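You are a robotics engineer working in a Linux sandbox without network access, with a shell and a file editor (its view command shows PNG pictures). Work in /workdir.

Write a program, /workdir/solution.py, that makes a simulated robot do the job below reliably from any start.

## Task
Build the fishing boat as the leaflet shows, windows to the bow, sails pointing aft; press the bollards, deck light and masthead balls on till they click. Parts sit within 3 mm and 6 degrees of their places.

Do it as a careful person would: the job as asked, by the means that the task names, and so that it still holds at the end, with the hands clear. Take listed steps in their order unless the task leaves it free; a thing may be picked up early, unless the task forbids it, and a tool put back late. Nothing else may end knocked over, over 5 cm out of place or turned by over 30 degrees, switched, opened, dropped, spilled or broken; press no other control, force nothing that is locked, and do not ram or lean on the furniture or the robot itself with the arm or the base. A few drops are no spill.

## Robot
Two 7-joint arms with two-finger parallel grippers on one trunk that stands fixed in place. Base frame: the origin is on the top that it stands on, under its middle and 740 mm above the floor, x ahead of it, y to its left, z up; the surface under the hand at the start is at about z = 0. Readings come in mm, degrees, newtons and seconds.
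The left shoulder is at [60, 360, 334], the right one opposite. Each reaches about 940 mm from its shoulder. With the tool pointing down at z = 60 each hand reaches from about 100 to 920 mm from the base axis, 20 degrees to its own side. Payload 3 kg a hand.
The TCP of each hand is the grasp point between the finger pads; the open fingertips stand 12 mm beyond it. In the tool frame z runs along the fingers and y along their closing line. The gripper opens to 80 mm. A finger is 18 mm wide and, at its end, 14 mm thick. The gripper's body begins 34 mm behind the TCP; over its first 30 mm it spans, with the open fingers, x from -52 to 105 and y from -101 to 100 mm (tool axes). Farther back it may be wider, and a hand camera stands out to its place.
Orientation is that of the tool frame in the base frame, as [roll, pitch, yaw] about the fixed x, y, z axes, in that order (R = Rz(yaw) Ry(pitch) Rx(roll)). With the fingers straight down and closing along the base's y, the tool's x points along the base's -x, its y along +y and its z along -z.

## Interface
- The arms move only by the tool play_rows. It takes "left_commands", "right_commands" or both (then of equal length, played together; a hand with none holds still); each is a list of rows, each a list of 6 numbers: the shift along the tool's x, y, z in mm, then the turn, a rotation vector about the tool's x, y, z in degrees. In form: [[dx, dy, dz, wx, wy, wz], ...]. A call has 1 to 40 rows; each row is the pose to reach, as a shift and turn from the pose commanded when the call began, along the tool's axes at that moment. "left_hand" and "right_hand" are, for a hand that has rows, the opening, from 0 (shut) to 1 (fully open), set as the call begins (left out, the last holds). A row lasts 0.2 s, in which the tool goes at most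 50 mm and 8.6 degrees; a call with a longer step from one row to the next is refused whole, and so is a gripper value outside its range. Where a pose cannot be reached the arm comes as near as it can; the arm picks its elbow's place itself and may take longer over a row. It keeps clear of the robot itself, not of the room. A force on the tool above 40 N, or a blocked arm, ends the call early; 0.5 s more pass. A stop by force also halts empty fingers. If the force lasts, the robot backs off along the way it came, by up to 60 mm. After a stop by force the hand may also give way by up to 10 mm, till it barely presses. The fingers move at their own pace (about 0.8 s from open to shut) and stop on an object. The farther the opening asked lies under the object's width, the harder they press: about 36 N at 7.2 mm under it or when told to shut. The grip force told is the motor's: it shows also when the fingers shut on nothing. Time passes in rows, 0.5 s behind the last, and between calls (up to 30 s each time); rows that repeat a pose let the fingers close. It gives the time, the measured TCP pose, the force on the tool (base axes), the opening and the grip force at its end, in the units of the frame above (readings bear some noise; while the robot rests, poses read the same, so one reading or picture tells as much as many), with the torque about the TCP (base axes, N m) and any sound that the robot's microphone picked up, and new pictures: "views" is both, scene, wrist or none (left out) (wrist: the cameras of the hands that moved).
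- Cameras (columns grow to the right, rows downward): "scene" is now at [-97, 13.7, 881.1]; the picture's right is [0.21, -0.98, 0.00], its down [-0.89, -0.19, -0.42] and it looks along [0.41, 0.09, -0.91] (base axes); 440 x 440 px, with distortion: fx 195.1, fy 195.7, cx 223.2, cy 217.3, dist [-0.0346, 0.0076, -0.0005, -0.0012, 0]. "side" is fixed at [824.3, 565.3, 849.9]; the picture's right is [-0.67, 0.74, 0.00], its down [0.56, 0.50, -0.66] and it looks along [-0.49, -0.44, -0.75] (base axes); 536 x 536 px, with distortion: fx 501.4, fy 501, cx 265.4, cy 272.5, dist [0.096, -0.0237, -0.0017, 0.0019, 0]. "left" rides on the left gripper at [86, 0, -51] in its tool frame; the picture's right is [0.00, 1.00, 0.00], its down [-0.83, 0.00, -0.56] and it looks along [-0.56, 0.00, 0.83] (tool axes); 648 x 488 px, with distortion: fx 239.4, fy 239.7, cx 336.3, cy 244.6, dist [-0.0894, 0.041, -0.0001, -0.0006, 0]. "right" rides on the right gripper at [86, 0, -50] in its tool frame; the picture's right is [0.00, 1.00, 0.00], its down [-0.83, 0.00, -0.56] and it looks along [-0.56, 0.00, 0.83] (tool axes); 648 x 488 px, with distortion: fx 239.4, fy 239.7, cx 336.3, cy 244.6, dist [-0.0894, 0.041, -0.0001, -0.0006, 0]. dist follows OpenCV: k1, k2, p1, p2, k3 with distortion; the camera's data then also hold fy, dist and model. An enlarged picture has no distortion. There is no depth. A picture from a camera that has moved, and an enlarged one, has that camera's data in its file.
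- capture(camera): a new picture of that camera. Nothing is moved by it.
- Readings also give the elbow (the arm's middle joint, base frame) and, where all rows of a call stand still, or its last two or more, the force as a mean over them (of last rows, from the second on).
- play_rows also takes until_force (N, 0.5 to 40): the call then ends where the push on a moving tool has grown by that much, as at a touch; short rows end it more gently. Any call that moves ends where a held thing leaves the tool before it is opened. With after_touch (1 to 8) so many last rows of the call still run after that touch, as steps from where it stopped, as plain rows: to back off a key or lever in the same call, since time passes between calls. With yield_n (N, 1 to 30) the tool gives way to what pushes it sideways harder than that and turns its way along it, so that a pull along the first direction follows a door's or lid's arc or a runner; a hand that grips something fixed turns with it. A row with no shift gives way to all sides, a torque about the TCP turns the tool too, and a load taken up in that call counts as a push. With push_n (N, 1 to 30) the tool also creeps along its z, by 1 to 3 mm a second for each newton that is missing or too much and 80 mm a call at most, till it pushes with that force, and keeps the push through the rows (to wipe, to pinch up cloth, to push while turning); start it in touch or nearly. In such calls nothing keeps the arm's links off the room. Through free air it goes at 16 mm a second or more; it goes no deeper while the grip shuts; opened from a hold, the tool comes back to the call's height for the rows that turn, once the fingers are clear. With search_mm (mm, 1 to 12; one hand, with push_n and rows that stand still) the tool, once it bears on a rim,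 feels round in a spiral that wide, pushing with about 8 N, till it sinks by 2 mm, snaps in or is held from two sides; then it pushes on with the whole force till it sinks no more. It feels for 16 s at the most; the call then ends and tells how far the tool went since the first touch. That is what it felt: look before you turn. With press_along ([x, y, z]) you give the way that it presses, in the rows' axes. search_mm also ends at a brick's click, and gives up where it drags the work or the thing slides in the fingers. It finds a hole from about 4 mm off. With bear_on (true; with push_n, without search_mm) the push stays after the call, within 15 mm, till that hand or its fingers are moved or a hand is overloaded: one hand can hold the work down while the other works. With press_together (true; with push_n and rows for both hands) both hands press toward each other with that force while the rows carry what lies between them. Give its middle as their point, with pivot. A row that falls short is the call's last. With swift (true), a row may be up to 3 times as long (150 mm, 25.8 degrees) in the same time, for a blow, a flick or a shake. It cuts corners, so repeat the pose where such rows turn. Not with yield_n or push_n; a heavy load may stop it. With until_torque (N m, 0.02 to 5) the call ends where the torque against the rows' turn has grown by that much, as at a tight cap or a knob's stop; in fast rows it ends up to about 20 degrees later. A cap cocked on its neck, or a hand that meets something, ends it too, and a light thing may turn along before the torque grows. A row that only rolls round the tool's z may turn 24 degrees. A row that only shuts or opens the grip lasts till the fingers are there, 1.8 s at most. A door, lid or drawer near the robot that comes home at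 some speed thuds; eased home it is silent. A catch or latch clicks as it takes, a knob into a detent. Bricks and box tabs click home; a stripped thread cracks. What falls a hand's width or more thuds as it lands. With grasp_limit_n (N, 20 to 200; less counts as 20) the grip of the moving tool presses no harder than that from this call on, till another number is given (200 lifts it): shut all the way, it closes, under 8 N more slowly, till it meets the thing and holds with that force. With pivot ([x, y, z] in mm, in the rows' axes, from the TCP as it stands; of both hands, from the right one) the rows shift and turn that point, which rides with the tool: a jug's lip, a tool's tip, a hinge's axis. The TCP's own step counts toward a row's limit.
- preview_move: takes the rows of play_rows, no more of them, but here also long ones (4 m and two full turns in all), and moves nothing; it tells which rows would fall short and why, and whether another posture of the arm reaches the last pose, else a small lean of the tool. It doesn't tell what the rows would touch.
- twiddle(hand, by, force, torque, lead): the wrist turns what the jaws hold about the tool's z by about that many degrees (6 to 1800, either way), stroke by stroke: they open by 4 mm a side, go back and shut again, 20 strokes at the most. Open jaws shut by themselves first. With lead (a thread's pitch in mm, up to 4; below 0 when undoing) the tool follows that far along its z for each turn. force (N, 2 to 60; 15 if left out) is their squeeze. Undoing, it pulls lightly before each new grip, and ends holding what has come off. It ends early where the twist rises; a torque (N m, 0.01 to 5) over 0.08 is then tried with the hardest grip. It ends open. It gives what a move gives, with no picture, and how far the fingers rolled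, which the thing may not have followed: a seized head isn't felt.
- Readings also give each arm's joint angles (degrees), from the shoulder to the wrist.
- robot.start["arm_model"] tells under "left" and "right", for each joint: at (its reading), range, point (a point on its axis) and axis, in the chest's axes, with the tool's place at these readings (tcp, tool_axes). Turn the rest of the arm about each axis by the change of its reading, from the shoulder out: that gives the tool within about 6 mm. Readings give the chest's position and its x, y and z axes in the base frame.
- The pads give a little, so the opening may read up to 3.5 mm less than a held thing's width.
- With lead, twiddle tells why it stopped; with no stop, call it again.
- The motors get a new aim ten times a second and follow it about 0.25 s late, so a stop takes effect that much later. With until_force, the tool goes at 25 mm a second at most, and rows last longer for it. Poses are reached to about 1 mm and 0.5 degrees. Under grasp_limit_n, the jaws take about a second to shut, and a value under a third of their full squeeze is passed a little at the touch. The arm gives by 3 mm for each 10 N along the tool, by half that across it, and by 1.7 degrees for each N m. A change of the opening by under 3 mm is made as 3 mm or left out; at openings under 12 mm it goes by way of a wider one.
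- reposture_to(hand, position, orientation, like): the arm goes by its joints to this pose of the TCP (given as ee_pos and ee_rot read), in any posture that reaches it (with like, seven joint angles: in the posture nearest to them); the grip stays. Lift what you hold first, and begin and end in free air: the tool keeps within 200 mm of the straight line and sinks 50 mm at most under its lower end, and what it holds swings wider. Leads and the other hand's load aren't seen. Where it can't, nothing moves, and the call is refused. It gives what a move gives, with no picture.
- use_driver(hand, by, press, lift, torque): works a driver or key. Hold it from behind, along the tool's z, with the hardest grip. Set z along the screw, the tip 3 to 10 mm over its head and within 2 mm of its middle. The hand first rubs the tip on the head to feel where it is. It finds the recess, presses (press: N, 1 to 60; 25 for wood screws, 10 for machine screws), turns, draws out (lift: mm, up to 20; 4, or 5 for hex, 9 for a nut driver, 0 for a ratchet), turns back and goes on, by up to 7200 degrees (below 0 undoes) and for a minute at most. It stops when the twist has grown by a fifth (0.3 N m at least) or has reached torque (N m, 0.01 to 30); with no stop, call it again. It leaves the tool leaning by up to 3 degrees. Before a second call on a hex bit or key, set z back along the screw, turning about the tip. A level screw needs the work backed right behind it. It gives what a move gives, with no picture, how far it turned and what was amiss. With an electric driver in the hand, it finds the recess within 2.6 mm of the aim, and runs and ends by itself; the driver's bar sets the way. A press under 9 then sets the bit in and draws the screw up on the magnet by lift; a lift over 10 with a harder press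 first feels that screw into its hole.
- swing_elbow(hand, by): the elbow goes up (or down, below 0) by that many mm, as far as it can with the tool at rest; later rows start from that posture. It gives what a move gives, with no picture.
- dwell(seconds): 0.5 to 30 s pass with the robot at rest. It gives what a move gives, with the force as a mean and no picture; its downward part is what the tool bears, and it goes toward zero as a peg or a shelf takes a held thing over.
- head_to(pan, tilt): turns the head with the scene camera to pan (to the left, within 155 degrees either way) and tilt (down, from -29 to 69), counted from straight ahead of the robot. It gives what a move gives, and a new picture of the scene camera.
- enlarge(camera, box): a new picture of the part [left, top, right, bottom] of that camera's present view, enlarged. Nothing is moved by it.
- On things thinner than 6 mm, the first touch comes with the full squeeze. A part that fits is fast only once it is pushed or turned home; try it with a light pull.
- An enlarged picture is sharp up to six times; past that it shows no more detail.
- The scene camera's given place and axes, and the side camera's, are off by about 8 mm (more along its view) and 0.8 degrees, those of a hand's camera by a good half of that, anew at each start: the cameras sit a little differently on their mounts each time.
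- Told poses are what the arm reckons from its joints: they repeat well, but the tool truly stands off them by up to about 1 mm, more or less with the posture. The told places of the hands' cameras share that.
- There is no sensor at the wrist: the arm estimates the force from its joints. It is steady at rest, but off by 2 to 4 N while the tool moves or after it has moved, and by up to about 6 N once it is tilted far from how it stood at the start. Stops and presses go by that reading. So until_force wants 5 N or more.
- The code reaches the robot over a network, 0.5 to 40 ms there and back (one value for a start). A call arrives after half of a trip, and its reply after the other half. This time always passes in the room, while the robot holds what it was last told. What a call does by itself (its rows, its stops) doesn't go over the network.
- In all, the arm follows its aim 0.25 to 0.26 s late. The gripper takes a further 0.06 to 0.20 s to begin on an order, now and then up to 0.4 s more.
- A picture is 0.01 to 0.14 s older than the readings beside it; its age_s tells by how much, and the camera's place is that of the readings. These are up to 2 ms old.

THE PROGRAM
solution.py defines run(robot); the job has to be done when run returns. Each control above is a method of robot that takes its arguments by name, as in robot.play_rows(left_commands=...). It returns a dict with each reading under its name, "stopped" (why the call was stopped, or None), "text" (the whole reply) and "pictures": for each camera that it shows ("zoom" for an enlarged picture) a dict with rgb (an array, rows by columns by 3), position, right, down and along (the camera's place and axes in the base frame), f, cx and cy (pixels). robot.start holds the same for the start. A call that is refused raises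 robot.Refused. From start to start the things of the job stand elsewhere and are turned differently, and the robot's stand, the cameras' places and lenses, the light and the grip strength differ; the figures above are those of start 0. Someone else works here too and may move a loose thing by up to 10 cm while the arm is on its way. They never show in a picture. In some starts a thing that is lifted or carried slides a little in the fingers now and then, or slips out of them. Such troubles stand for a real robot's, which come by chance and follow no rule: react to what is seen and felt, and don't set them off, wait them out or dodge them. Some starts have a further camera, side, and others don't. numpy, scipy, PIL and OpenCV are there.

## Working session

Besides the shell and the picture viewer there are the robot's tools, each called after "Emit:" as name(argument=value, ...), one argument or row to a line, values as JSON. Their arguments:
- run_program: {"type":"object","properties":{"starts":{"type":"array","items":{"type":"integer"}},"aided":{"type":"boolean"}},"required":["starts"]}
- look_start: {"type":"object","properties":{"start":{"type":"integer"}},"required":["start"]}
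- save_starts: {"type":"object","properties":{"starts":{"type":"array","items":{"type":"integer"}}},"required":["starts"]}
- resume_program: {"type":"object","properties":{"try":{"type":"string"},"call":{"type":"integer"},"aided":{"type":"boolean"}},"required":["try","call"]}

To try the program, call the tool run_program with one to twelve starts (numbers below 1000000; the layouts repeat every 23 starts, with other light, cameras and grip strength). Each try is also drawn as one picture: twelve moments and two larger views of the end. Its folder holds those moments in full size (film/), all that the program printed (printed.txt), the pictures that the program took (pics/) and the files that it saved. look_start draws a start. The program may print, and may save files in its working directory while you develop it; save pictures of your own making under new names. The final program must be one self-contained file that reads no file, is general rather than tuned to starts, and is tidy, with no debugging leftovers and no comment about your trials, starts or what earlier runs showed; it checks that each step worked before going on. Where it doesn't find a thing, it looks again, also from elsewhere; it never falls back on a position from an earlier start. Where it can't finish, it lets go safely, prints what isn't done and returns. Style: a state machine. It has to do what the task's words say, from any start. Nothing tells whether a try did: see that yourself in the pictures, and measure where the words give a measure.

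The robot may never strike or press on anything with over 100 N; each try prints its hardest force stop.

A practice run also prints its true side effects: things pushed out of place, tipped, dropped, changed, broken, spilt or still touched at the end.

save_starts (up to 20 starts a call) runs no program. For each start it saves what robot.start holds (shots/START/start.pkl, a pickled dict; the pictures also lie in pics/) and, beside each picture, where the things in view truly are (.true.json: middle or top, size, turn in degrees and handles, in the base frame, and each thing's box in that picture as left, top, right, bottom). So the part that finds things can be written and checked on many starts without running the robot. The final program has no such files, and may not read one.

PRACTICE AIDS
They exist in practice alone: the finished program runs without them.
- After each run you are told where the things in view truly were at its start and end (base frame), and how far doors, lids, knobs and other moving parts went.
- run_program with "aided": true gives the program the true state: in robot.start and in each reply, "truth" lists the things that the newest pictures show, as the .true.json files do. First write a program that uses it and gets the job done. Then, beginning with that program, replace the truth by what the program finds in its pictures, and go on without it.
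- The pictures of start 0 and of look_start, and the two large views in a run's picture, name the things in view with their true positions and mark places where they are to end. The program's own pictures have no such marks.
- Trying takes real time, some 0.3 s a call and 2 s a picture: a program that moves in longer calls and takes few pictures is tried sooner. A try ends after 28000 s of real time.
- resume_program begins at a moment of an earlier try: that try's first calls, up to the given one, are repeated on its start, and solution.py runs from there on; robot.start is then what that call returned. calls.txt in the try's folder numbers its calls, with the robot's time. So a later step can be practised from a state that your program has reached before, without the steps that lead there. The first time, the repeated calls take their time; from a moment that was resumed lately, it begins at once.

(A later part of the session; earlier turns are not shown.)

Emit:
run_program(
  starts=[56,59,64,68,49,63,60,61,62,53,48,69],
  aided=true,
)

```text
start 56: the program ran to its end; ended at 767 s after 543 calls; force stops 0; side effects: none; picture: runs/031_start56/film.png
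truly, at the start (base frame, mm): boat hull middle [285.0, -110.0, 68.0], turned -90.0 degrees; deckhouse middle [343.0, -579.0, 13.0], turned 71.0 degrees; wheelhouse middle [425.0, -244.0, 16.0], turned 72.0 degrees; cabin roof middle [90.0, -233.0, 8.0], turned 14.0 degrees; red side lamp middle [163.0, -12.0, 9.0], turned 150.0 degrees; green side lamp middle [338.0, 114.0, 9.0], turned -166.0 degrees; smokestack middle [375.0, -425.0, 23.0], turned -120.0 degrees; teal fish load middle [407.0, -23.0, 12.0], turned 40.0 degrees; orange fish load middle [313.0, -340.0, 12.0], turned 82.0 degrees; winch drum middle [426.0, -314.0, 11.0], turned 84.0 degrees; mast middle [389.0, 191.0, 82.0], turned -77.0 degrees; orange sail middle [313.0, 210.0, 54.0], turned -77.0 degrees; mast middle [356.0, 337.0, 82.0], turned -77.0 degrees; white sail middle [290.0, 312.0, 48.0], turned -77.0 degrees; mast collar middle [575.0, 186.0, 8.0], turned 80.0 degrees; deck light middle [248.0, -491.0, 8.0], turned -114.0 degrees
truly, at the end (base frame, mm): boat hull middle [285.0, -111.0, 68.0], turned -90.0 degrees; deckhouse middle [285.0, -43.0, 75.0], turned 90.0 degrees; wheelhouse middle [285.0, -67.0, 104.0], turned -90.0 degrees; cabin roof middle [360.0, -422.0, 8.0], turned 0.0 degrees; red side lamp middle [163.0, -12.0, 9.0], turned 150.0 degrees; green side lamp middle [338.0, 114.0, 9.0], turned -166.0 degrees; smokestack middle [285.0, -19.0, 111.0], turned -60.0 degrees; teal fish load middle [285.0, -123.0, 74.0], turned 90.0 degrees; orange fish load middle [284.0, -161.0, 74.0], turned 90.0 degrees; winch drum middle [285.0, -250.0, 73.0], turned 39.0 degrees; mast middle [286.0, -210.0, 132.0], turned -163.0 degrees; orange sail middle [286.0, -174.0, 143.0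], turned -90.0 degrees; mast middle [285.0, 27.0, 132.0], turned -18.0 degrees; white sail middle [285.0, 51.0, 133.0], turned -90.0 degrees; mast collar middle [285.0, -211.0, 94.0], turned 64.0 degrees; deck light middle [448.0, -182.0, 8.0], turned -151.0 degrees
left 4 real 1301 | 13 [542] plan: no way to bring the cabin roof to its place; [542] plan: no way to bring the cabin roof to its place; [542] plan: no way to bring the cabin roof to its place; [542] plan: no way to bring the cabin roof to its place

start 59: the program ran to its end; ended at 860 s after 688 calls; force stops 0; side effects: none; picture: runs/031_start59/film.png
truly, at the start (base frame, mm): boat hull middle [285.0, -10.0, 68.0], turned -90.0 degrees; deckhouse middle [273.0, -457.0, 13.0], turned -104.0 degrees; wheelhouse middle [388.0, -214.0, 16.0], turned -150.0 degrees; cabin roof middle [399.0, -114.0, 8.0], turned 87.0 degrees; red side lamp middle [114.0, -28.0, 9.0], turned 122.0 degrees; green side lamp middle [221.0, 343.0, 9.0], turned 119.0 degrees; smokestack middle [423.0, -290.0, 23.0], turned 166.0 degrees; teal fish load middle [235.0, -312.0, 12.0], turned -103.0 degrees; orange fish load middle [492.0, -184.0, 12.0], turned 180.0 degrees; winch drum middle [58.0, -113.0, 11.0], turned -57.0 degrees; mast middle [456.0, 275.0, 82.0], turned -101.0 degrees; orange sail middle [395.0, 324.0, 54.0], turned -101.0 degrees; mast middle [485.0, 422.0, 82.0], turned -101.0 degrees; white sail middle [414.0, 425.0, 48.0], turned -101.0 degrees; mast collar middle [166.0, 128.0, 8.0], turned -72.0 degrees; deck light middle [126.0, -98.0, 8.0], turned 5.0 degrees
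truly, at the end (base frame, mm): boat hull middle [285.0, -10.0, 68.0], turned -90.0 degrees; deckhouse middle [284.0, 58.0, 75.0], turned 90.0 degrees; wheelhouse middle [285.0, 34.0, 104.0], turned -90.0 degrees; cabin roof middle [285.0, 34.0, 128.0], turned 90.0 degrees; red side lamp middle [306.0, 34.0, 137.0], turned -179.0 degrees; green side lamp middle [265.0, 34.0, 137.0], turned 164.0 degrees; smokestack middle [284.0, 81.0, 111.0], turned -149.0 degrees; teal fish load middle [285.0, -21.0, 74.0], turned 91.0 degrees; orange fish load middle [285.0, -59.0, 74.0], turned -90.0 degrees; winch drum middle [285.0, -150.0, 73.0], turned -102.0 degrees; mast middle [285.0, -109.0, 132.0], turned 170.0 degrees; orange sail middle [285.0, -74.0, 143.0], turned -90.0 degrees; mast middle [285.0, 128.0, 132.0], turned 160.0 degrees; white sail middle [283.0, 152.0, 133.0], turned -87.0 degrees; mast collar middle [285.0, -111.0, 94.0], turned 85.0 degrees; deck light middle [285.0, 34.0, 139.0], turned -5.0 degrees
left 0 real 1531 | 0

start 64: the program ran to its end; ended at 1088 s after 772 calls; force stops 0; side effects: none; picture: runs/031_start64/film.png
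truly, at the start (base frame, mm): boat hull middle [195.0, 75.0, 68.0], turned 62.0 degrees; deckhouse middle [479.0, -138.0, 13.0], turned 93.0 degrees; wheelhouse middle [439.0, -321.0, 16.0], turned 87.0 degrees; cabin roof middle [444.0, -417.0, 8.0], turned 73.0 degrees; red side lamp middle [366.0, 126.0, 9.0], turned 80.0 degrees; green side lamp middle [391.0, 237.0, 9.0], turned -151.0 degrees; smokestack middle [151.0, -152.0, 23.0], turned -17.0 degrees; teal fish load middle [97.0, -201.0, 12.0], turned -13.0 degrees; orange fish load middle [229.0, -230.0, 12.0], turned 102.0 degrees; winch drum middle [632.0, -158.0, 11.0], turned 164.0 degrees; mast middle [339.0, 328.0, 82.0], turned -80.0 degrees; orange sail middle [264.0, 351.0, 54.0], turned -80.0 degrees; mast middle [314.0, 476.0, 82.0], turned -80.0 degrees; white sail middle [247.0, 454.0, 48.0], turned -80.0 degrees; mast collar middle [528.0, 348.0, 8.0], turned -134.0 degrees; deck light middle [303.0, -499.0, 8.0], turned -166.0 degrees
truly, at the end (base frame, mm): boat hull middle [195.0, 75.0, 68.0], turned 62.0 degrees; deckhouse middle [163.0, 15.0, 75.0], turned -118.0 degrees; wheelhouse middle [175.0, 35.0, 104.0], turned 62.0 degrees; cabin roof middle [175.0, 35.0, 128.0], turned -118.0 degrees; red side lamp middle [157.0, 45.0, 137.0], turned 37.0 degrees; green side lamp middle [194.0, 26.0, 137.0], turned -149.0 degrees; smokestack middle [153.0, -6.0, 111.0], turned -29.0 degrees; teal fish load middle [200.0, 86.0, 74.0], turned 62.0 degrees; orange fish load middle [219.0, 118.0, 74.0], turned 62.0 degrees; winch drum middle [260.0, 198.0, 73.0], turned -179.0 degrees; mast middle [243.0, 163.0, 132.0], turned -90.0 degrees; orange sail middle [227.0, 132.0, 144.0],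 turned 63.0 degrees; mast middle [132.0, -46.0, 132.0], turned -105.0 degrees; white sail middle [453.0, 53.0, 5.0], turned -165.0 degrees; mast collar middle [244.0, 164.0, 94.0], turned 48.0 degrees; deck light middle [175.0, 36.0, 139.0], turned -28.0 degrees
left 3 real 1786 | 11 [704] take: the grip missed the part; [719] take: the grip missed the part; [750] take: the grip missed the part; [765] take: the grip missed the part

start 68: the program ran to its end; ended at 1001 s after 726 calls; force stops 0; side effects: none; picture: runs/031_start68/film.png
truly, at the start (base frame, mm): boat hull middle [170.0, -77.0, 68.0], turned -74.0 degrees; deckhouse middle [252.0, -377.0, 13.0], turned 10.0 degrees; wheelhouse middle [102.0, -562.0, 16.0], turned -67.0 degrees; cabin roof middle [422.0, -418.0, 8.0], turned -26.0 degrees; red side lamp middle [307.0, -107.0, 9.0], turned 53.0 degrees; green side lamp middle [379.0, 32.0, 9.0], turned 27.0 degrees; smokestack middle [314.0, -500.0, 23.0], turned -139.0 degrees; teal fish load middle [461.0, -294.0, 12.0], turned -94.0 degrees; orange fish load middle [531.0, -365.0, 12.0], turned 147.0 degrees; winch drum middle [367.0, -12.0, 11.0], turned 152.0 degrees; mast middle [456.0, 174.0, 82.0], turned -94.0 degrees; orange sail middle [389.0, 214.0, 54.0], turned -94.0 degrees; mast middle [466.0, 323.0, 82.0], turned -94.0 degrees; white sail middle [396.0, 317.0, 48.0], turned -94.0 degrees; mast collar middle [131.0, 208.0, 8.0], turned 38.0 degrees; deck light middle [235.0, -533.0, 8.0], turned 133.0 degrees
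truly, at the end (base frame, mm): boat hull middle [171.0, -39.0, 68.0], turned -74.0 degrees; deckhouse middle [152.0, 25.0, 75.0], turned -73.0 degrees; wheelhouse middle [159.0, 3.0, 104.0], turned -74.0 degrees; cabin roof middle [159.0, 3.0, 128.0], turned 106.0 degrees; red side lamp middle [178.0, 8.0, 137.0], turned 40.0 degrees; green side lamp middle [140.0, -3.0, 137.0], turned 12.0 degrees; smokestack middle [146.0, 48.0, 111.0], turned -73.0 degrees; teal fish load middle [174.0, -50.0, 74.0], turned -74.0 degrees; orange fish load middle [185.0, -87.0, 74.0], turned -73.0 degrees; winch drum middle [209.0, -173.0, 73.0], turned 109.0 degrees; mast middle [198.0, -137.0, 132.0], turned -72.0 degrees; orange sail middle [189.0, -103.0, 144.0], turned -74.0 degrees; mast middle [133.0, 93.0, 132.0], turned 29.0 degrees; white sail middle [126.0, 117.0, 134.0], turned -74.0 degrees; deck light middle [158.0, 3.0, 139.0], turned 16.0 degrees; bollard middle [150.0, 127.0, 71.0], turned 43.0 degrees
left 2 real 1582 | 13 [698] plan: no way to bring the fore masthead ball to its place; [707] take: the fingers didn't get round the part; [716] take: the fingers didn't get round the part; [722] take: the fingers didn't get round the part

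start 49: the program ran to its end; ended at 925 s after 742 calls; force stops 0; side effects: none; picture: runs/031_start49/film.png
truly, at the start (base frame, mm): boat hull middle [288.0, 55.0, 68.0], turned -90.0 degrees; deckhouse middle [217.0, -316.0, 13.0], turned 109.0 degrees; wheelhouse middle [456.0, -49.0, 16.0], turned 26.0 degrees; cabin roof middle [95.0, -175.0, 8.0], turned -119.0 degrees; red side lamp middle [429.0, 352.0, 9.0], turned 16.0 degrees; green side lamp middle [176.0, 403.0, 9.0], turned -78.0 degrees; smokestack middle [450.0, -247.0, 23.0], turned 58.0 degrees; teal fish load middle [429.0, -143.0, 12.0], turned -3.0 degrees; orange fish load middle [408.0, 70.0, 12.0], turned 96.0 degrees; winch drum middle [278.0, -207.0, 11.0], turned -127.0 degrees; mast middle [363.0, 430.0, 82.0], turned -66.0 degrees; orange sail middle [284.0, 434.0, 54.0], turned -66.0 degrees; mast middle [301.0, 567.0, 82.0], turned -66.0 degrees; white sail middle [242.0, 528.0, 48.0], turned -66.0 degrees; mast collar middle [491.0, 255.0, 8.0], turned -74.0 degrees; deck light middle [81.0, 43.0, 8.0], turned -80.0 degrees
truly, at the end (base frame, mm): boat hull middle [288.0, 55.0, 68.0], turned -89.0 degrees; deckhouse middle [287.0, 123.0, 75.0], turned -90.0 degrees; wheelhouse middle [288.0, 99.0, 104.0], turned -91.0 degrees; cabin roof middle [287.0, 99.0, 128.0], turned 92.0 degrees; red side lamp middle [308.0, 100.0, 137.0], turned -74.0 degrees; green side lamp middle [267.0, 98.0, 137.0], turned -9.0 degrees; smokestack middle [287.0, 145.0, 111.0], turned 121.0 degrees; teal fish load middle [288.0, 43.0, 74.0], turned 91.0 degrees; orange fish load middle [288.0, 6.0, 74.0], turned 90.0 degrees; winch drum middle [289.0, -85.0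, 73.0], turned -141.0 degrees; mast middle [289.0, -44.0, 132.0], turned -119.0 degrees; orange sail middle [288.0, -9.0, 143.0], turned -89.0 degrees; mast middle [286.0, 192.0, 132.0], turned -146.0 degrees; white sail middle [286.0, 216.0, 134.0], turned -89.0 degrees; mast collar middle [288.0, -46.0, 94.0], turned -89.0 degrees; deck light middle [288.0, 99.0, 140.0], turned 166.0 degrees
left 0 real 1633 | 4 [499] plan: no way to bring the green side lamp to its place; [524] plan: no way to bring the green side lamp to its place; [548] plan: no way to bring the green side lamp to its place; [573] plan: no way to bring the green side lamp to its place

start 63: the program ran to its end; ended at 1616 s after 1350 calls; force stops 0; side effects: none; picture: runs/031_start63/film.png
truly, at the start (base frame, mm): boat hull middle [234.0, 77.0, 68.0], turned -87.0 degrees; deckhouse middle [256.0, -187.0, 13.0], turned 27.0 degrees; wheelhouse middle [355.0, -150.0, 16.0], turned 59.0 degrees; cabin roof middle [268.0, -446.0, 8.0], turned -150.0 degrees; red side lamp middle [348.0, 67.0, 9.0], turned -176.0 degrees; green side lamp middle [139.0, -4.0, 9.0], turned -133.0 degrees; smokestack middle [437.0, -340.0, 23.0], turned 142.0 degrees; teal fish load middle [73.0, -149.0, 12.0], turned -7.0 degrees; orange fish load middle [277.0, -345.0, 12.0], turned 110.0 degrees; winch drum middle [110.0, -92.0, 11.0], turned 39.0 degrees; mast middle [273.0, 314.0, 82.0], turned -105.0 degrees; orange sail middle [214.0, 366.0, 54.0], turned -105.0 degrees; mast middle [311.0, 459.0, 82.0], turned -105.0 degrees; white sail middle [240.0, 467.0, 48.0], turned -105.0 degrees; mast collar middle [400.0, 447.0, 8.0], turned -39.0 degrees; deck light middle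 [432.0, -218.0, 8.0], turned 39.0 degrees
truly, at the end (base frame, mm): boat hull middle [234.0, 77.0, 68.0], turned -86.0 degrees; deckhouse middle [229.0, 144.0, 75.0], turned -87.0 degrees; wheelhouse middle [231.0, 121.0, 104.0], turned -87.0 degrees; cabin roof middle [231.0, 121.0, 128.0], turned 93.0 degrees; red side lamp middle [252.0, 122.0, 137.0], turned -177.0 degrees; green side lamp middle [211.0, 120.0, 137.0], turned -166.0 degrees; smokestack middle [228.0, 168.0, 111.0], turned 158.0 degrees; teal fish load middle [234.0, 66.0, 74.0], turned -86.0 degrees; orange fish load middle [237.0, 28.0, 74.0], turned 94.0 degrees; winch drum middle [242.0, -61.0, 73.0], turned 77.0 degrees; mast middle [239.0, -24.0, 132.0], turned -115.0 degrees; orange sail middle [419.0, -44.0, 19.0], turned -92.0 degrees; mast middle [225.0, 213.0, 132.0], turned -30.0 degrees; white sail middle [311.0, -211.0, 5.0], turned 60.0 degrees; mast collar middle [239.0, -24.0, 94.0], turned -130.0 degrees; deck light middle [231.0, 122.0, 139.0], turned -42.0 degrees
left 4 real 2787 | 16 [1304] take: the grip missed the part; [1318] take: the grip missed the part; [1332] take: the grip missed the part; [1347] take: the grip missed the part

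start 60: the program ran to its end; ended at 830 s after 652 calls; force stops 0; side effects: none; picture: runs/031_start60/film.png
truly, at the start (base frame, mm): boat hull middle [278.0, 78.0, 68.0], turned 91.0 degrees; deckhouse middle [142.0, -100.0, 13.0], turned 151.0 degrees; wheelhouse middle [143.0, -235.0, 16.0], turned 135.0 degrees; cabin roof middle [108.0, 106.0, 8.0], turned 20.0 degrees; red side lamp middle [385.0, 103.0, 9.0], turned -5.0 degrees; green side lamp middle [472.0, 308.0, 9.0], turned -137.0 degrees; smokestack middle [385.0, -42.0, 23.0], turned 3.0 degrees; teal fish load middle [299.0, -388.0, 12.0], turned 144.0 degrees; orange fish load middle [354.0, -160.0, 12.0], turned -59.0 degrees; winch drum middle [470.0, -132.0, 11.0], turned -129.0 degrees; mast middle [363.0, 346.0, 82.0], turned -68.0 degrees; orange sail middle [285.0, 353.0, 54.0], turned -68.0 degrees; mast middle [307.0, 485.0, 82.0], turned -68.0 degrees; white sail middle [246.0, 449.0, 48.0], turned -68.0 degrees; mast collar middle [117.0, 225.0, 8.0], turned -17.0 degrees; deck light middle [401.0, 28.0, 8.0], turned 89.0 degrees
truly, at the end (base frame, mm): boat hull middle [278.0, 78.0, 68.0], turned 91.0 degrees; deckhouse middle [280.0, 10.0, 75.0], turned -89.0 degrees; wheelhouse middle [280.0, 33.0, 104.0], turned 90.0 degrees; cabin roof middle [279.0, 34.0, 128.0], turned 91.0 degrees; red side lamp middle [259.0, 34.0, 137.0], turned 11.0 degrees; green side lamp middle [300.0, 34.0, 137.0], turned -165.0 degrees; smokestack middle [280.0, -13.0, 111.0], turned 1.0 degrees; teal fish load middle [278.0, 89.0, 74.0], turned -89.0 degrees; orange fish load middle [278.0, 127.0, 74.0], turned 91.0 degrees; winch drum middle [276.0, 217.0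, 73.0], turned -98.0 degrees; mast middle [277.0, 177.0, 132.0], turned -62.0 degrees; orange sail middle [279.0, 141.0, 143.0], turned 91.0 degrees; mast middle [281.0, -60.0, 132.0], turned -158.0 degrees; white sail middle [281.0, -85.0, 134.0], turned 91.0 degrees; mast collar middle [277.0, 178.0, 94.0], turned 59.0 degrees; deck light middle [279.0, 34.0, 139.0], turned -14.0 degrees
left 0 real 1492 | 0

start 61: the program ran to its end; ended at 866 s after 693 calls; force stops 0; side effects: none; picture: runs/031_start61/film.png
truly, at the start (base frame, mm): boat hull middle [268.0, 93.0, 68.0], turned -96.0 degrees; deckhouse middle [209.0, -266.0, 13.0], turned 116.0 degrees; wheelhouse middle [225.0, -166.0, 16.0], turned -6.0 degrees; cabin roof middle [315.0, -393.0, 8.0], turned 175.0 degrees; red side lamp middle [378.0, 45.0, 9.0], turned -175.0 degrees; green side lamp middle [263.0, 454.0, 9.0], turned 68.0 degrees; smokestack middle [72.0, -52.0, 23.0], turned -66.0 degrees; teal fish load middle [475.0, -65.0, 12.0], turned -49.0 degrees; orange fish load middle [410.0, -222.0, 12.0], turned -121.0 degrees; winch drum middle [445.0, 78.0, 11.0], turned 164.0 degrees; mast middle [481.0, 364.0, 82.0], turned -106.0 degrees; orange sail middle [423.0, 417.0, 54.0], turned -106.0 degrees; mast middle [521.0, 508.0, 82.0], turned -106.0 degrees; white sail middle [451.0, 517.0, 48.0], turned -106.0 degrees; mast collar middle [152.0, 146.0, 8.0], turned 5.0 degrees; deck light middle [63.0, -109.0, 8.0], turned 172.0 degrees
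truly, at the end (base frame, mm): boat hull middle [287.0, 61.0, 68.0], turned -96.0 degrees; deckhouse middle [294.0, 128.0, 75.0], turned -96.0 degrees; wheelhouse middle [291.0, 104.0, 104.0], turned -96.0 degrees; cabin roof middle [292.0, 105.0, 128.0], turned -97.0 degrees; red side lamp middle [312.0, 102.0, 137.0], turned -168.0 degrees; green side lamp middle [272.0, 107.0, 137.0], turned 47.0 degrees; smokestack middle [296.0, 151.0, 111.0], turned -42.0 degrees; teal fish load middle [286.0, 49.0, 74.0], turned -96.0 degrees; orange fish load middle [281.0, 12.0, 74.0], turned -96.0 degrees; winch drum middle [272.0, -78.0, 73.0], turned 127.0 degrees; mast middle [277.0, -38.0, 132.0], turned -168.0 degrees; orange sail middle [281.0, -3.0, 143.0], turned -96.0 degrees; mast middle [301.0, 198.0, 132.0], turned -137.0 degrees; white sail middle [304.0, 222.0, 133.0], turned -96.0 degrees; mast collar middle [276.0, -39.0, 94.0], turned 13.0 degrees; deck light middle [291.0, 104.0, 139.0], turned 8.0 degrees
left 0 real 1512 | 2 [205] take: the grip missed the part; [619] take: the fingers didn't get round the part

start 62: the program ran to its end; ended at 2182 s after 2039 calls; force stops 1, the hardest at 57 N; side effects: none; picture: runs/031_start62/film.png
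truly, at the start (base frame, mm): boat hull middle [285.0, -10.0, 68.0], turned -90.0 degrees; deckhouse middle [162.0, -125.0, 13.0], turned 55.0 degrees; wheelhouse middle [251.0, -278.0, 16.0], turned 153.0 degrees; cabin roof middle [417.0, -86.0, 8.0], turned 146.0 degrees; red side lamp middle [428.0, 150.0, 9.0], turned -115.0 degrees; green side lamp middle [577.0, 330.0, 9.0], turned 85.0 degrees; smokestack middle [296.0, -417.0, 23.0], turned -30.0 degrees; teal fish load middle [426.0, 46.0, 12.0], turned 162.0 degrees; orange fish load middle [393.0, -356.0, 12.0], turned -139.0 degrees; winch drum middle [507.0, -44.0, 11.0], turned -124.0 degrees; mast middle [348.0, 286.0, 82.0], turned -113.0 degrees; orange sail middle [298.0, 346.0, 54.0], turned -113.0 degrees; mast middle [407.0, 424.0, 82.0], turned -113.0 degrees; white sail middle [338.0, 442.0, 48.0], turned -113.0 degrees; mast collar middle [145.0, 10.0, 8.0], turned -126.0 degrees; deck light middle [185.0, -471.0, 8.0], turned 38.0 degrees
truly, at the end (base frame, mm): boat hull middle [290.0, -11.0, 68.0], turned -88.0 degrees; deckhouse middle [287.0, 56.0, 75.0], turned -88.0 degrees; wheelhouse middle [288.0, 33.0, 104.0], turned -88.0 degrees; cabin roof middle [288.0, 33.0, 128.0], turned 92.0 degrees; red side lamp middle [309.0, 34.0, 137.0], turned -94.0 degrees; green side lamp middle [107.0, 52.0, 7.0], turned 70.0 degrees; smokestack middle [287.0, 80.0, 111.0], turned -73.0 degrees; teal fish load middle [290.0, -22.0, 74.0], turned 92.0 degrees; orange fish load middle [291.0, -60.0, 74.0], turned -88.0 degrees; winch drum middle [295.0, -150.0, 73.0], turned 177.0 degrees; mast middle [295.0, -112.0, 132.0], turned -87.0 degrees; orange sail middle [450.0, -48.0, 5.0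], turned -133.0 degrees; mast middle [284.0, 126.0, 132.0], turned -162.0 degrees; white sail middle [338.0, 441.0, 48.0], turned -113.0 degrees; mast collar middle [294.0, -112.0, 94.0], turned -38.0 degrees; deck light middle [288.0, 33.0, 139.0], turned 26.0 degrees
left 4 real 5718 | 14 [1977] take: the grip missed the part; [1993] take: the grip missed the part; [2016] take: the grip missed the part; [2036] take: the grip missed the part

start 53: the program ran to its end; ended at 837 s after 701 calls; force stops 0; side effects: none; picture: runs/031_start53/film.png
truly, at the start (base frame, mm): boat hull middle [285.0, 39.0, 68.0], turned -90.0 degrees; deckhouse middle [149.0, -214.0, 13.0], turned 20.0 degrees; wheelhouse middle [97.0, -18.0, 16.0], turned 168.0 degrees; cabin roof middle [283.0, -199.0, 8.0], turned 127.0 degrees; red side lamp middle [172.0, 104.0, 9.0], turned 11.0 degrees; green side lamp middle [156.0, 272.0, 9.0], turned -146.0 degrees; smokestack middle [379.0, -442.0, 23.0], turned -139.0 degrees; teal fish load middle [463.0, -261.0, 12.0], turned -27.0 degrees; orange fish load middle [345.0, -301.0, 12.0], turned 32.0 degrees; winch drum middle [287.0, -291.0, 11.0], turned -14.0 degrees; mast middle [317.0, 334.0, 82.0], turned -104.0 degrees; orange sail middle [257.0, 386.0, 54.0], turned -104.0 degrees; mast middle [352.0, 480.0, 82.0], turned -104.0 degrees; white sail middle [282.0, 487.0, 48.0], turned -104.0 degrees; mast collar middle [534.0, 451.0, 8.0], turned 109.0 degrees; deck light middle [412.0, -13.0, 8.0], turned 101.0 degrees
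truly, at the end (base frame, mm): boat hull middle [285.0, 39.0, 68.0], turned -90.0 degrees; deckhouse middle [285.0, 107.0, 75.0], turned -90.0 degrees; wheelhouse middle [285.0, 83.0, 104.0], turned -90.0 degrees; cabin roof middle [285.0, 84.0, 128.0], turned -90.0 degrees; red side lamp middle [306.0, 83.0, 137.0], turned 13.0 degrees; green side lamp middle [265.0, 84.0, 137.0], turned 135.0 degrees; smokestack middle [286.0, 130.0, 111.0], turned 120.0 degrees; teal fish load middle [285.0, 28.0, 74.0], turned 90.0 degrees; orange fish load middle [285.0, -10.0, 74.0], turned -88.0 degrees; winch drum middle [285.0, -100.0, 73.0], turned -74.0 degrees; mast middle [285.0, -60.0, 132.0], turned -62.0 degrees; orange sail middle [285.0, -24.0, 143.0], turned -90.0 degrees; mast middle [285.0, 176.0, 132.0], turned -168.0 degrees; white sail middle [285.0, 200.0, 134.0], turned -90.0 degrees; mast collar middle [286.0, -61.0, 94.0], turned -11.0 degrees; deck light middle [286.0, 83.0, 139.0], turned -15.0 degrees
left 0 real 1548 | 1 [254] take: a part slipped out of the right hand

start 48: the program ran to its end; ended at 793 s after 636 calls; force stops 0; side effects: none; picture: runs/031_start48/film.png
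truly, at the start (base frame, mm): boat hull middle [282.0, 99.0, 68.0], turned -88.0 degrees; deckhouse middle [138.0, -198.0, 13.0], turned 69.0 degrees; wheelhouse middle [261.0, -379.0, 16.0], turned -7.0 degrees; cabin roof middle [148.0, -36.0, 8.0], turned 168.0 degrees; red side lamp middle [265.0, 487.0, 9.0], turned 96.0 degrees; green side lamp middle [289.0, 374.0, 9.0], turned -94.0 degrees; smokestack middle [506.0, -252.0, 23.0], turned 171.0 degrees; teal fish load middle [247.0, -154.0, 12.0], turned -38.0 degrees; orange fish load middle [393.0, -53.0, 12.0], turned -159.0 degrees; winch drum middle [414.0, 94.0, 11.0], turned -105.0 degrees; mast middle [430.0, 359.0, 82.0], turned -92.0 degrees; orange sail middle [361.0, 397.0, 54.0], turned -92.0 degrees; mast middle [435.0, 509.0, 82.0], turned -92.0 degrees; white sail middle [365.0, 501.0, 48.0], turned -92.0 degrees; mast collar middle [215.0, 336.0, 8.0], turned 19.0 degrees; deck light middle [245.0, -223.0, 8.0], turned 83.0 degrees
truly, at the end (base frame, mm): boat hull middle [282.0, 99.0, 68.0], turned -88.0 degrees; deckhouse middle [278.0, 167.0, 75.0], turned -88.0 degrees; wheelhouse middle [280.0, 144.0, 104.0], turned -88.0 degrees; cabin roof middle [279.0, 144.0, 128.0], turned 93.0 degrees; red side lamp middle [300.0, 145.0, 137.0], turned 83.0 degrees; green side lamp middle [259.0, 143.0, 137.0], turned -136.0 degrees; smokestack middle [278.0, 190.0, 111.0], turned -127.0 degrees; teal fish load middle [282.0, 87.0, 74.0], turned -88.0 degrees; orange fish load middle [283.0, 50.0, 74.0], turned 93.0 degrees; winch drum middle [288.0, -40.0, 73.0], turned -148.0 degrees; mast middle [285.0, 0.0, 132.0], turned -178.0 degrees; orange sail middle [283.0, 36.0, 143.0],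 turned -87.0 degrees; mast middle [276.0, 237.0, 132.0], turned -149.0 degrees; white sail middle [275.0, 261.0, 134.0], turned -87.0 degrees; mast collar middle [286.0, -1.0, 94.0], turned 19.0 degrees; deck light middle [280.0, 143.0, 139.0], turned 3.0 degrees
left 0 real 1388 | 0

start 69: the program ran to its end; ended at 771 s after 636 calls; force stops 0; side effects: none; picture: runs/031_start69/film.png
truly, at the start (base frame, mm): boat hull middle [285.0, 39.0, 68.0], turned -90.0 degrees; deckhouse middle [132.0, -169.0, 13.0], turned -37.0 degrees; wheelhouse middle [432.0, -172.0, 16.0], turned -67.0 degrees; cabin roof middle [278.0, -305.0, 8.0], turned -59.0 degrees; red side lamp middle [362.0, 593.0, 9.0], turned -5.0 degrees; green side lamp middle [371.0, 528.0, 9.0], turned -174.0 degrees; smokestack middle [400.0, -322.0, 23.0], turned 97.0 degrees; teal fish load middle [105.0, -67.0, 12.0], turned -122.0 degrees; orange fish load middle [537.0, -184.0, 12.0], turned 130.0 degrees; winch drum middle [486.0, 61.0, 11.0], turned 165.0 degrees; mast middle [474.0, 205.0, 82.0], turned -88.0 degrees; orange sail middle [403.0, 239.0, 54.0], turned -88.0 degrees; mast middle [469.0, 355.0, 82.0], turned -88.0 degrees; white sail middle [399.0, 342.0, 48.0], turned -88.0 degrees; mast collar middle [390.0, 415.0, 8.0], turned -80.0 degrees; deck light middle [410.0, -95.0, 8.0], turned 17.0 degrees
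truly, at the end (base frame, mm): boat hull middle [285.0, 39.0, 68.0], turned -90.0 degrees; deckhouse middle [285.0, 107.0, 75.0], turned -90.0 degrees; wheelhouse middle [285.0, 84.0, 104.0], turned -90.0 degrees; cabin roof middle [285.0, 83.0, 128.0], turned -89.0 degrees; red side lamp middle [306.0, 83.0, 137.0], turned 71.0 degrees; green side lamp middle [265.0, 83.0, 137.0], turned 155.0 degrees; smokestack middle [285.0, 130.0, 111.0], turned 153.0 degrees; teal fish load middle [285.0, 27.0, 74.0], turned -90.0 degrees; orange fish load middle [286.0, -10.0, 74.0], turned 90.0 degrees; winch drum middle [285.0, -100.0, 73.0], turned 104.0 degrees; mast middle [284.0, -59.0, 132.0], turned -109.0 degrees; orange sail middle [285.0, -24.0, 143.0], turned -91.0 degrees; mast middle [285.0, 177.0, 132.0], turned -122.0 degrees; white sail middle [285.0, 202.0, 134.0], turned -90.0 degrees; mast collar middle [285.0, -61.0, 94.0], turned -170.0 degrees; deck light middle [285.0, 83.0, 139.0], turned 0.0 degrees
left 0 real 1393 | 0
```

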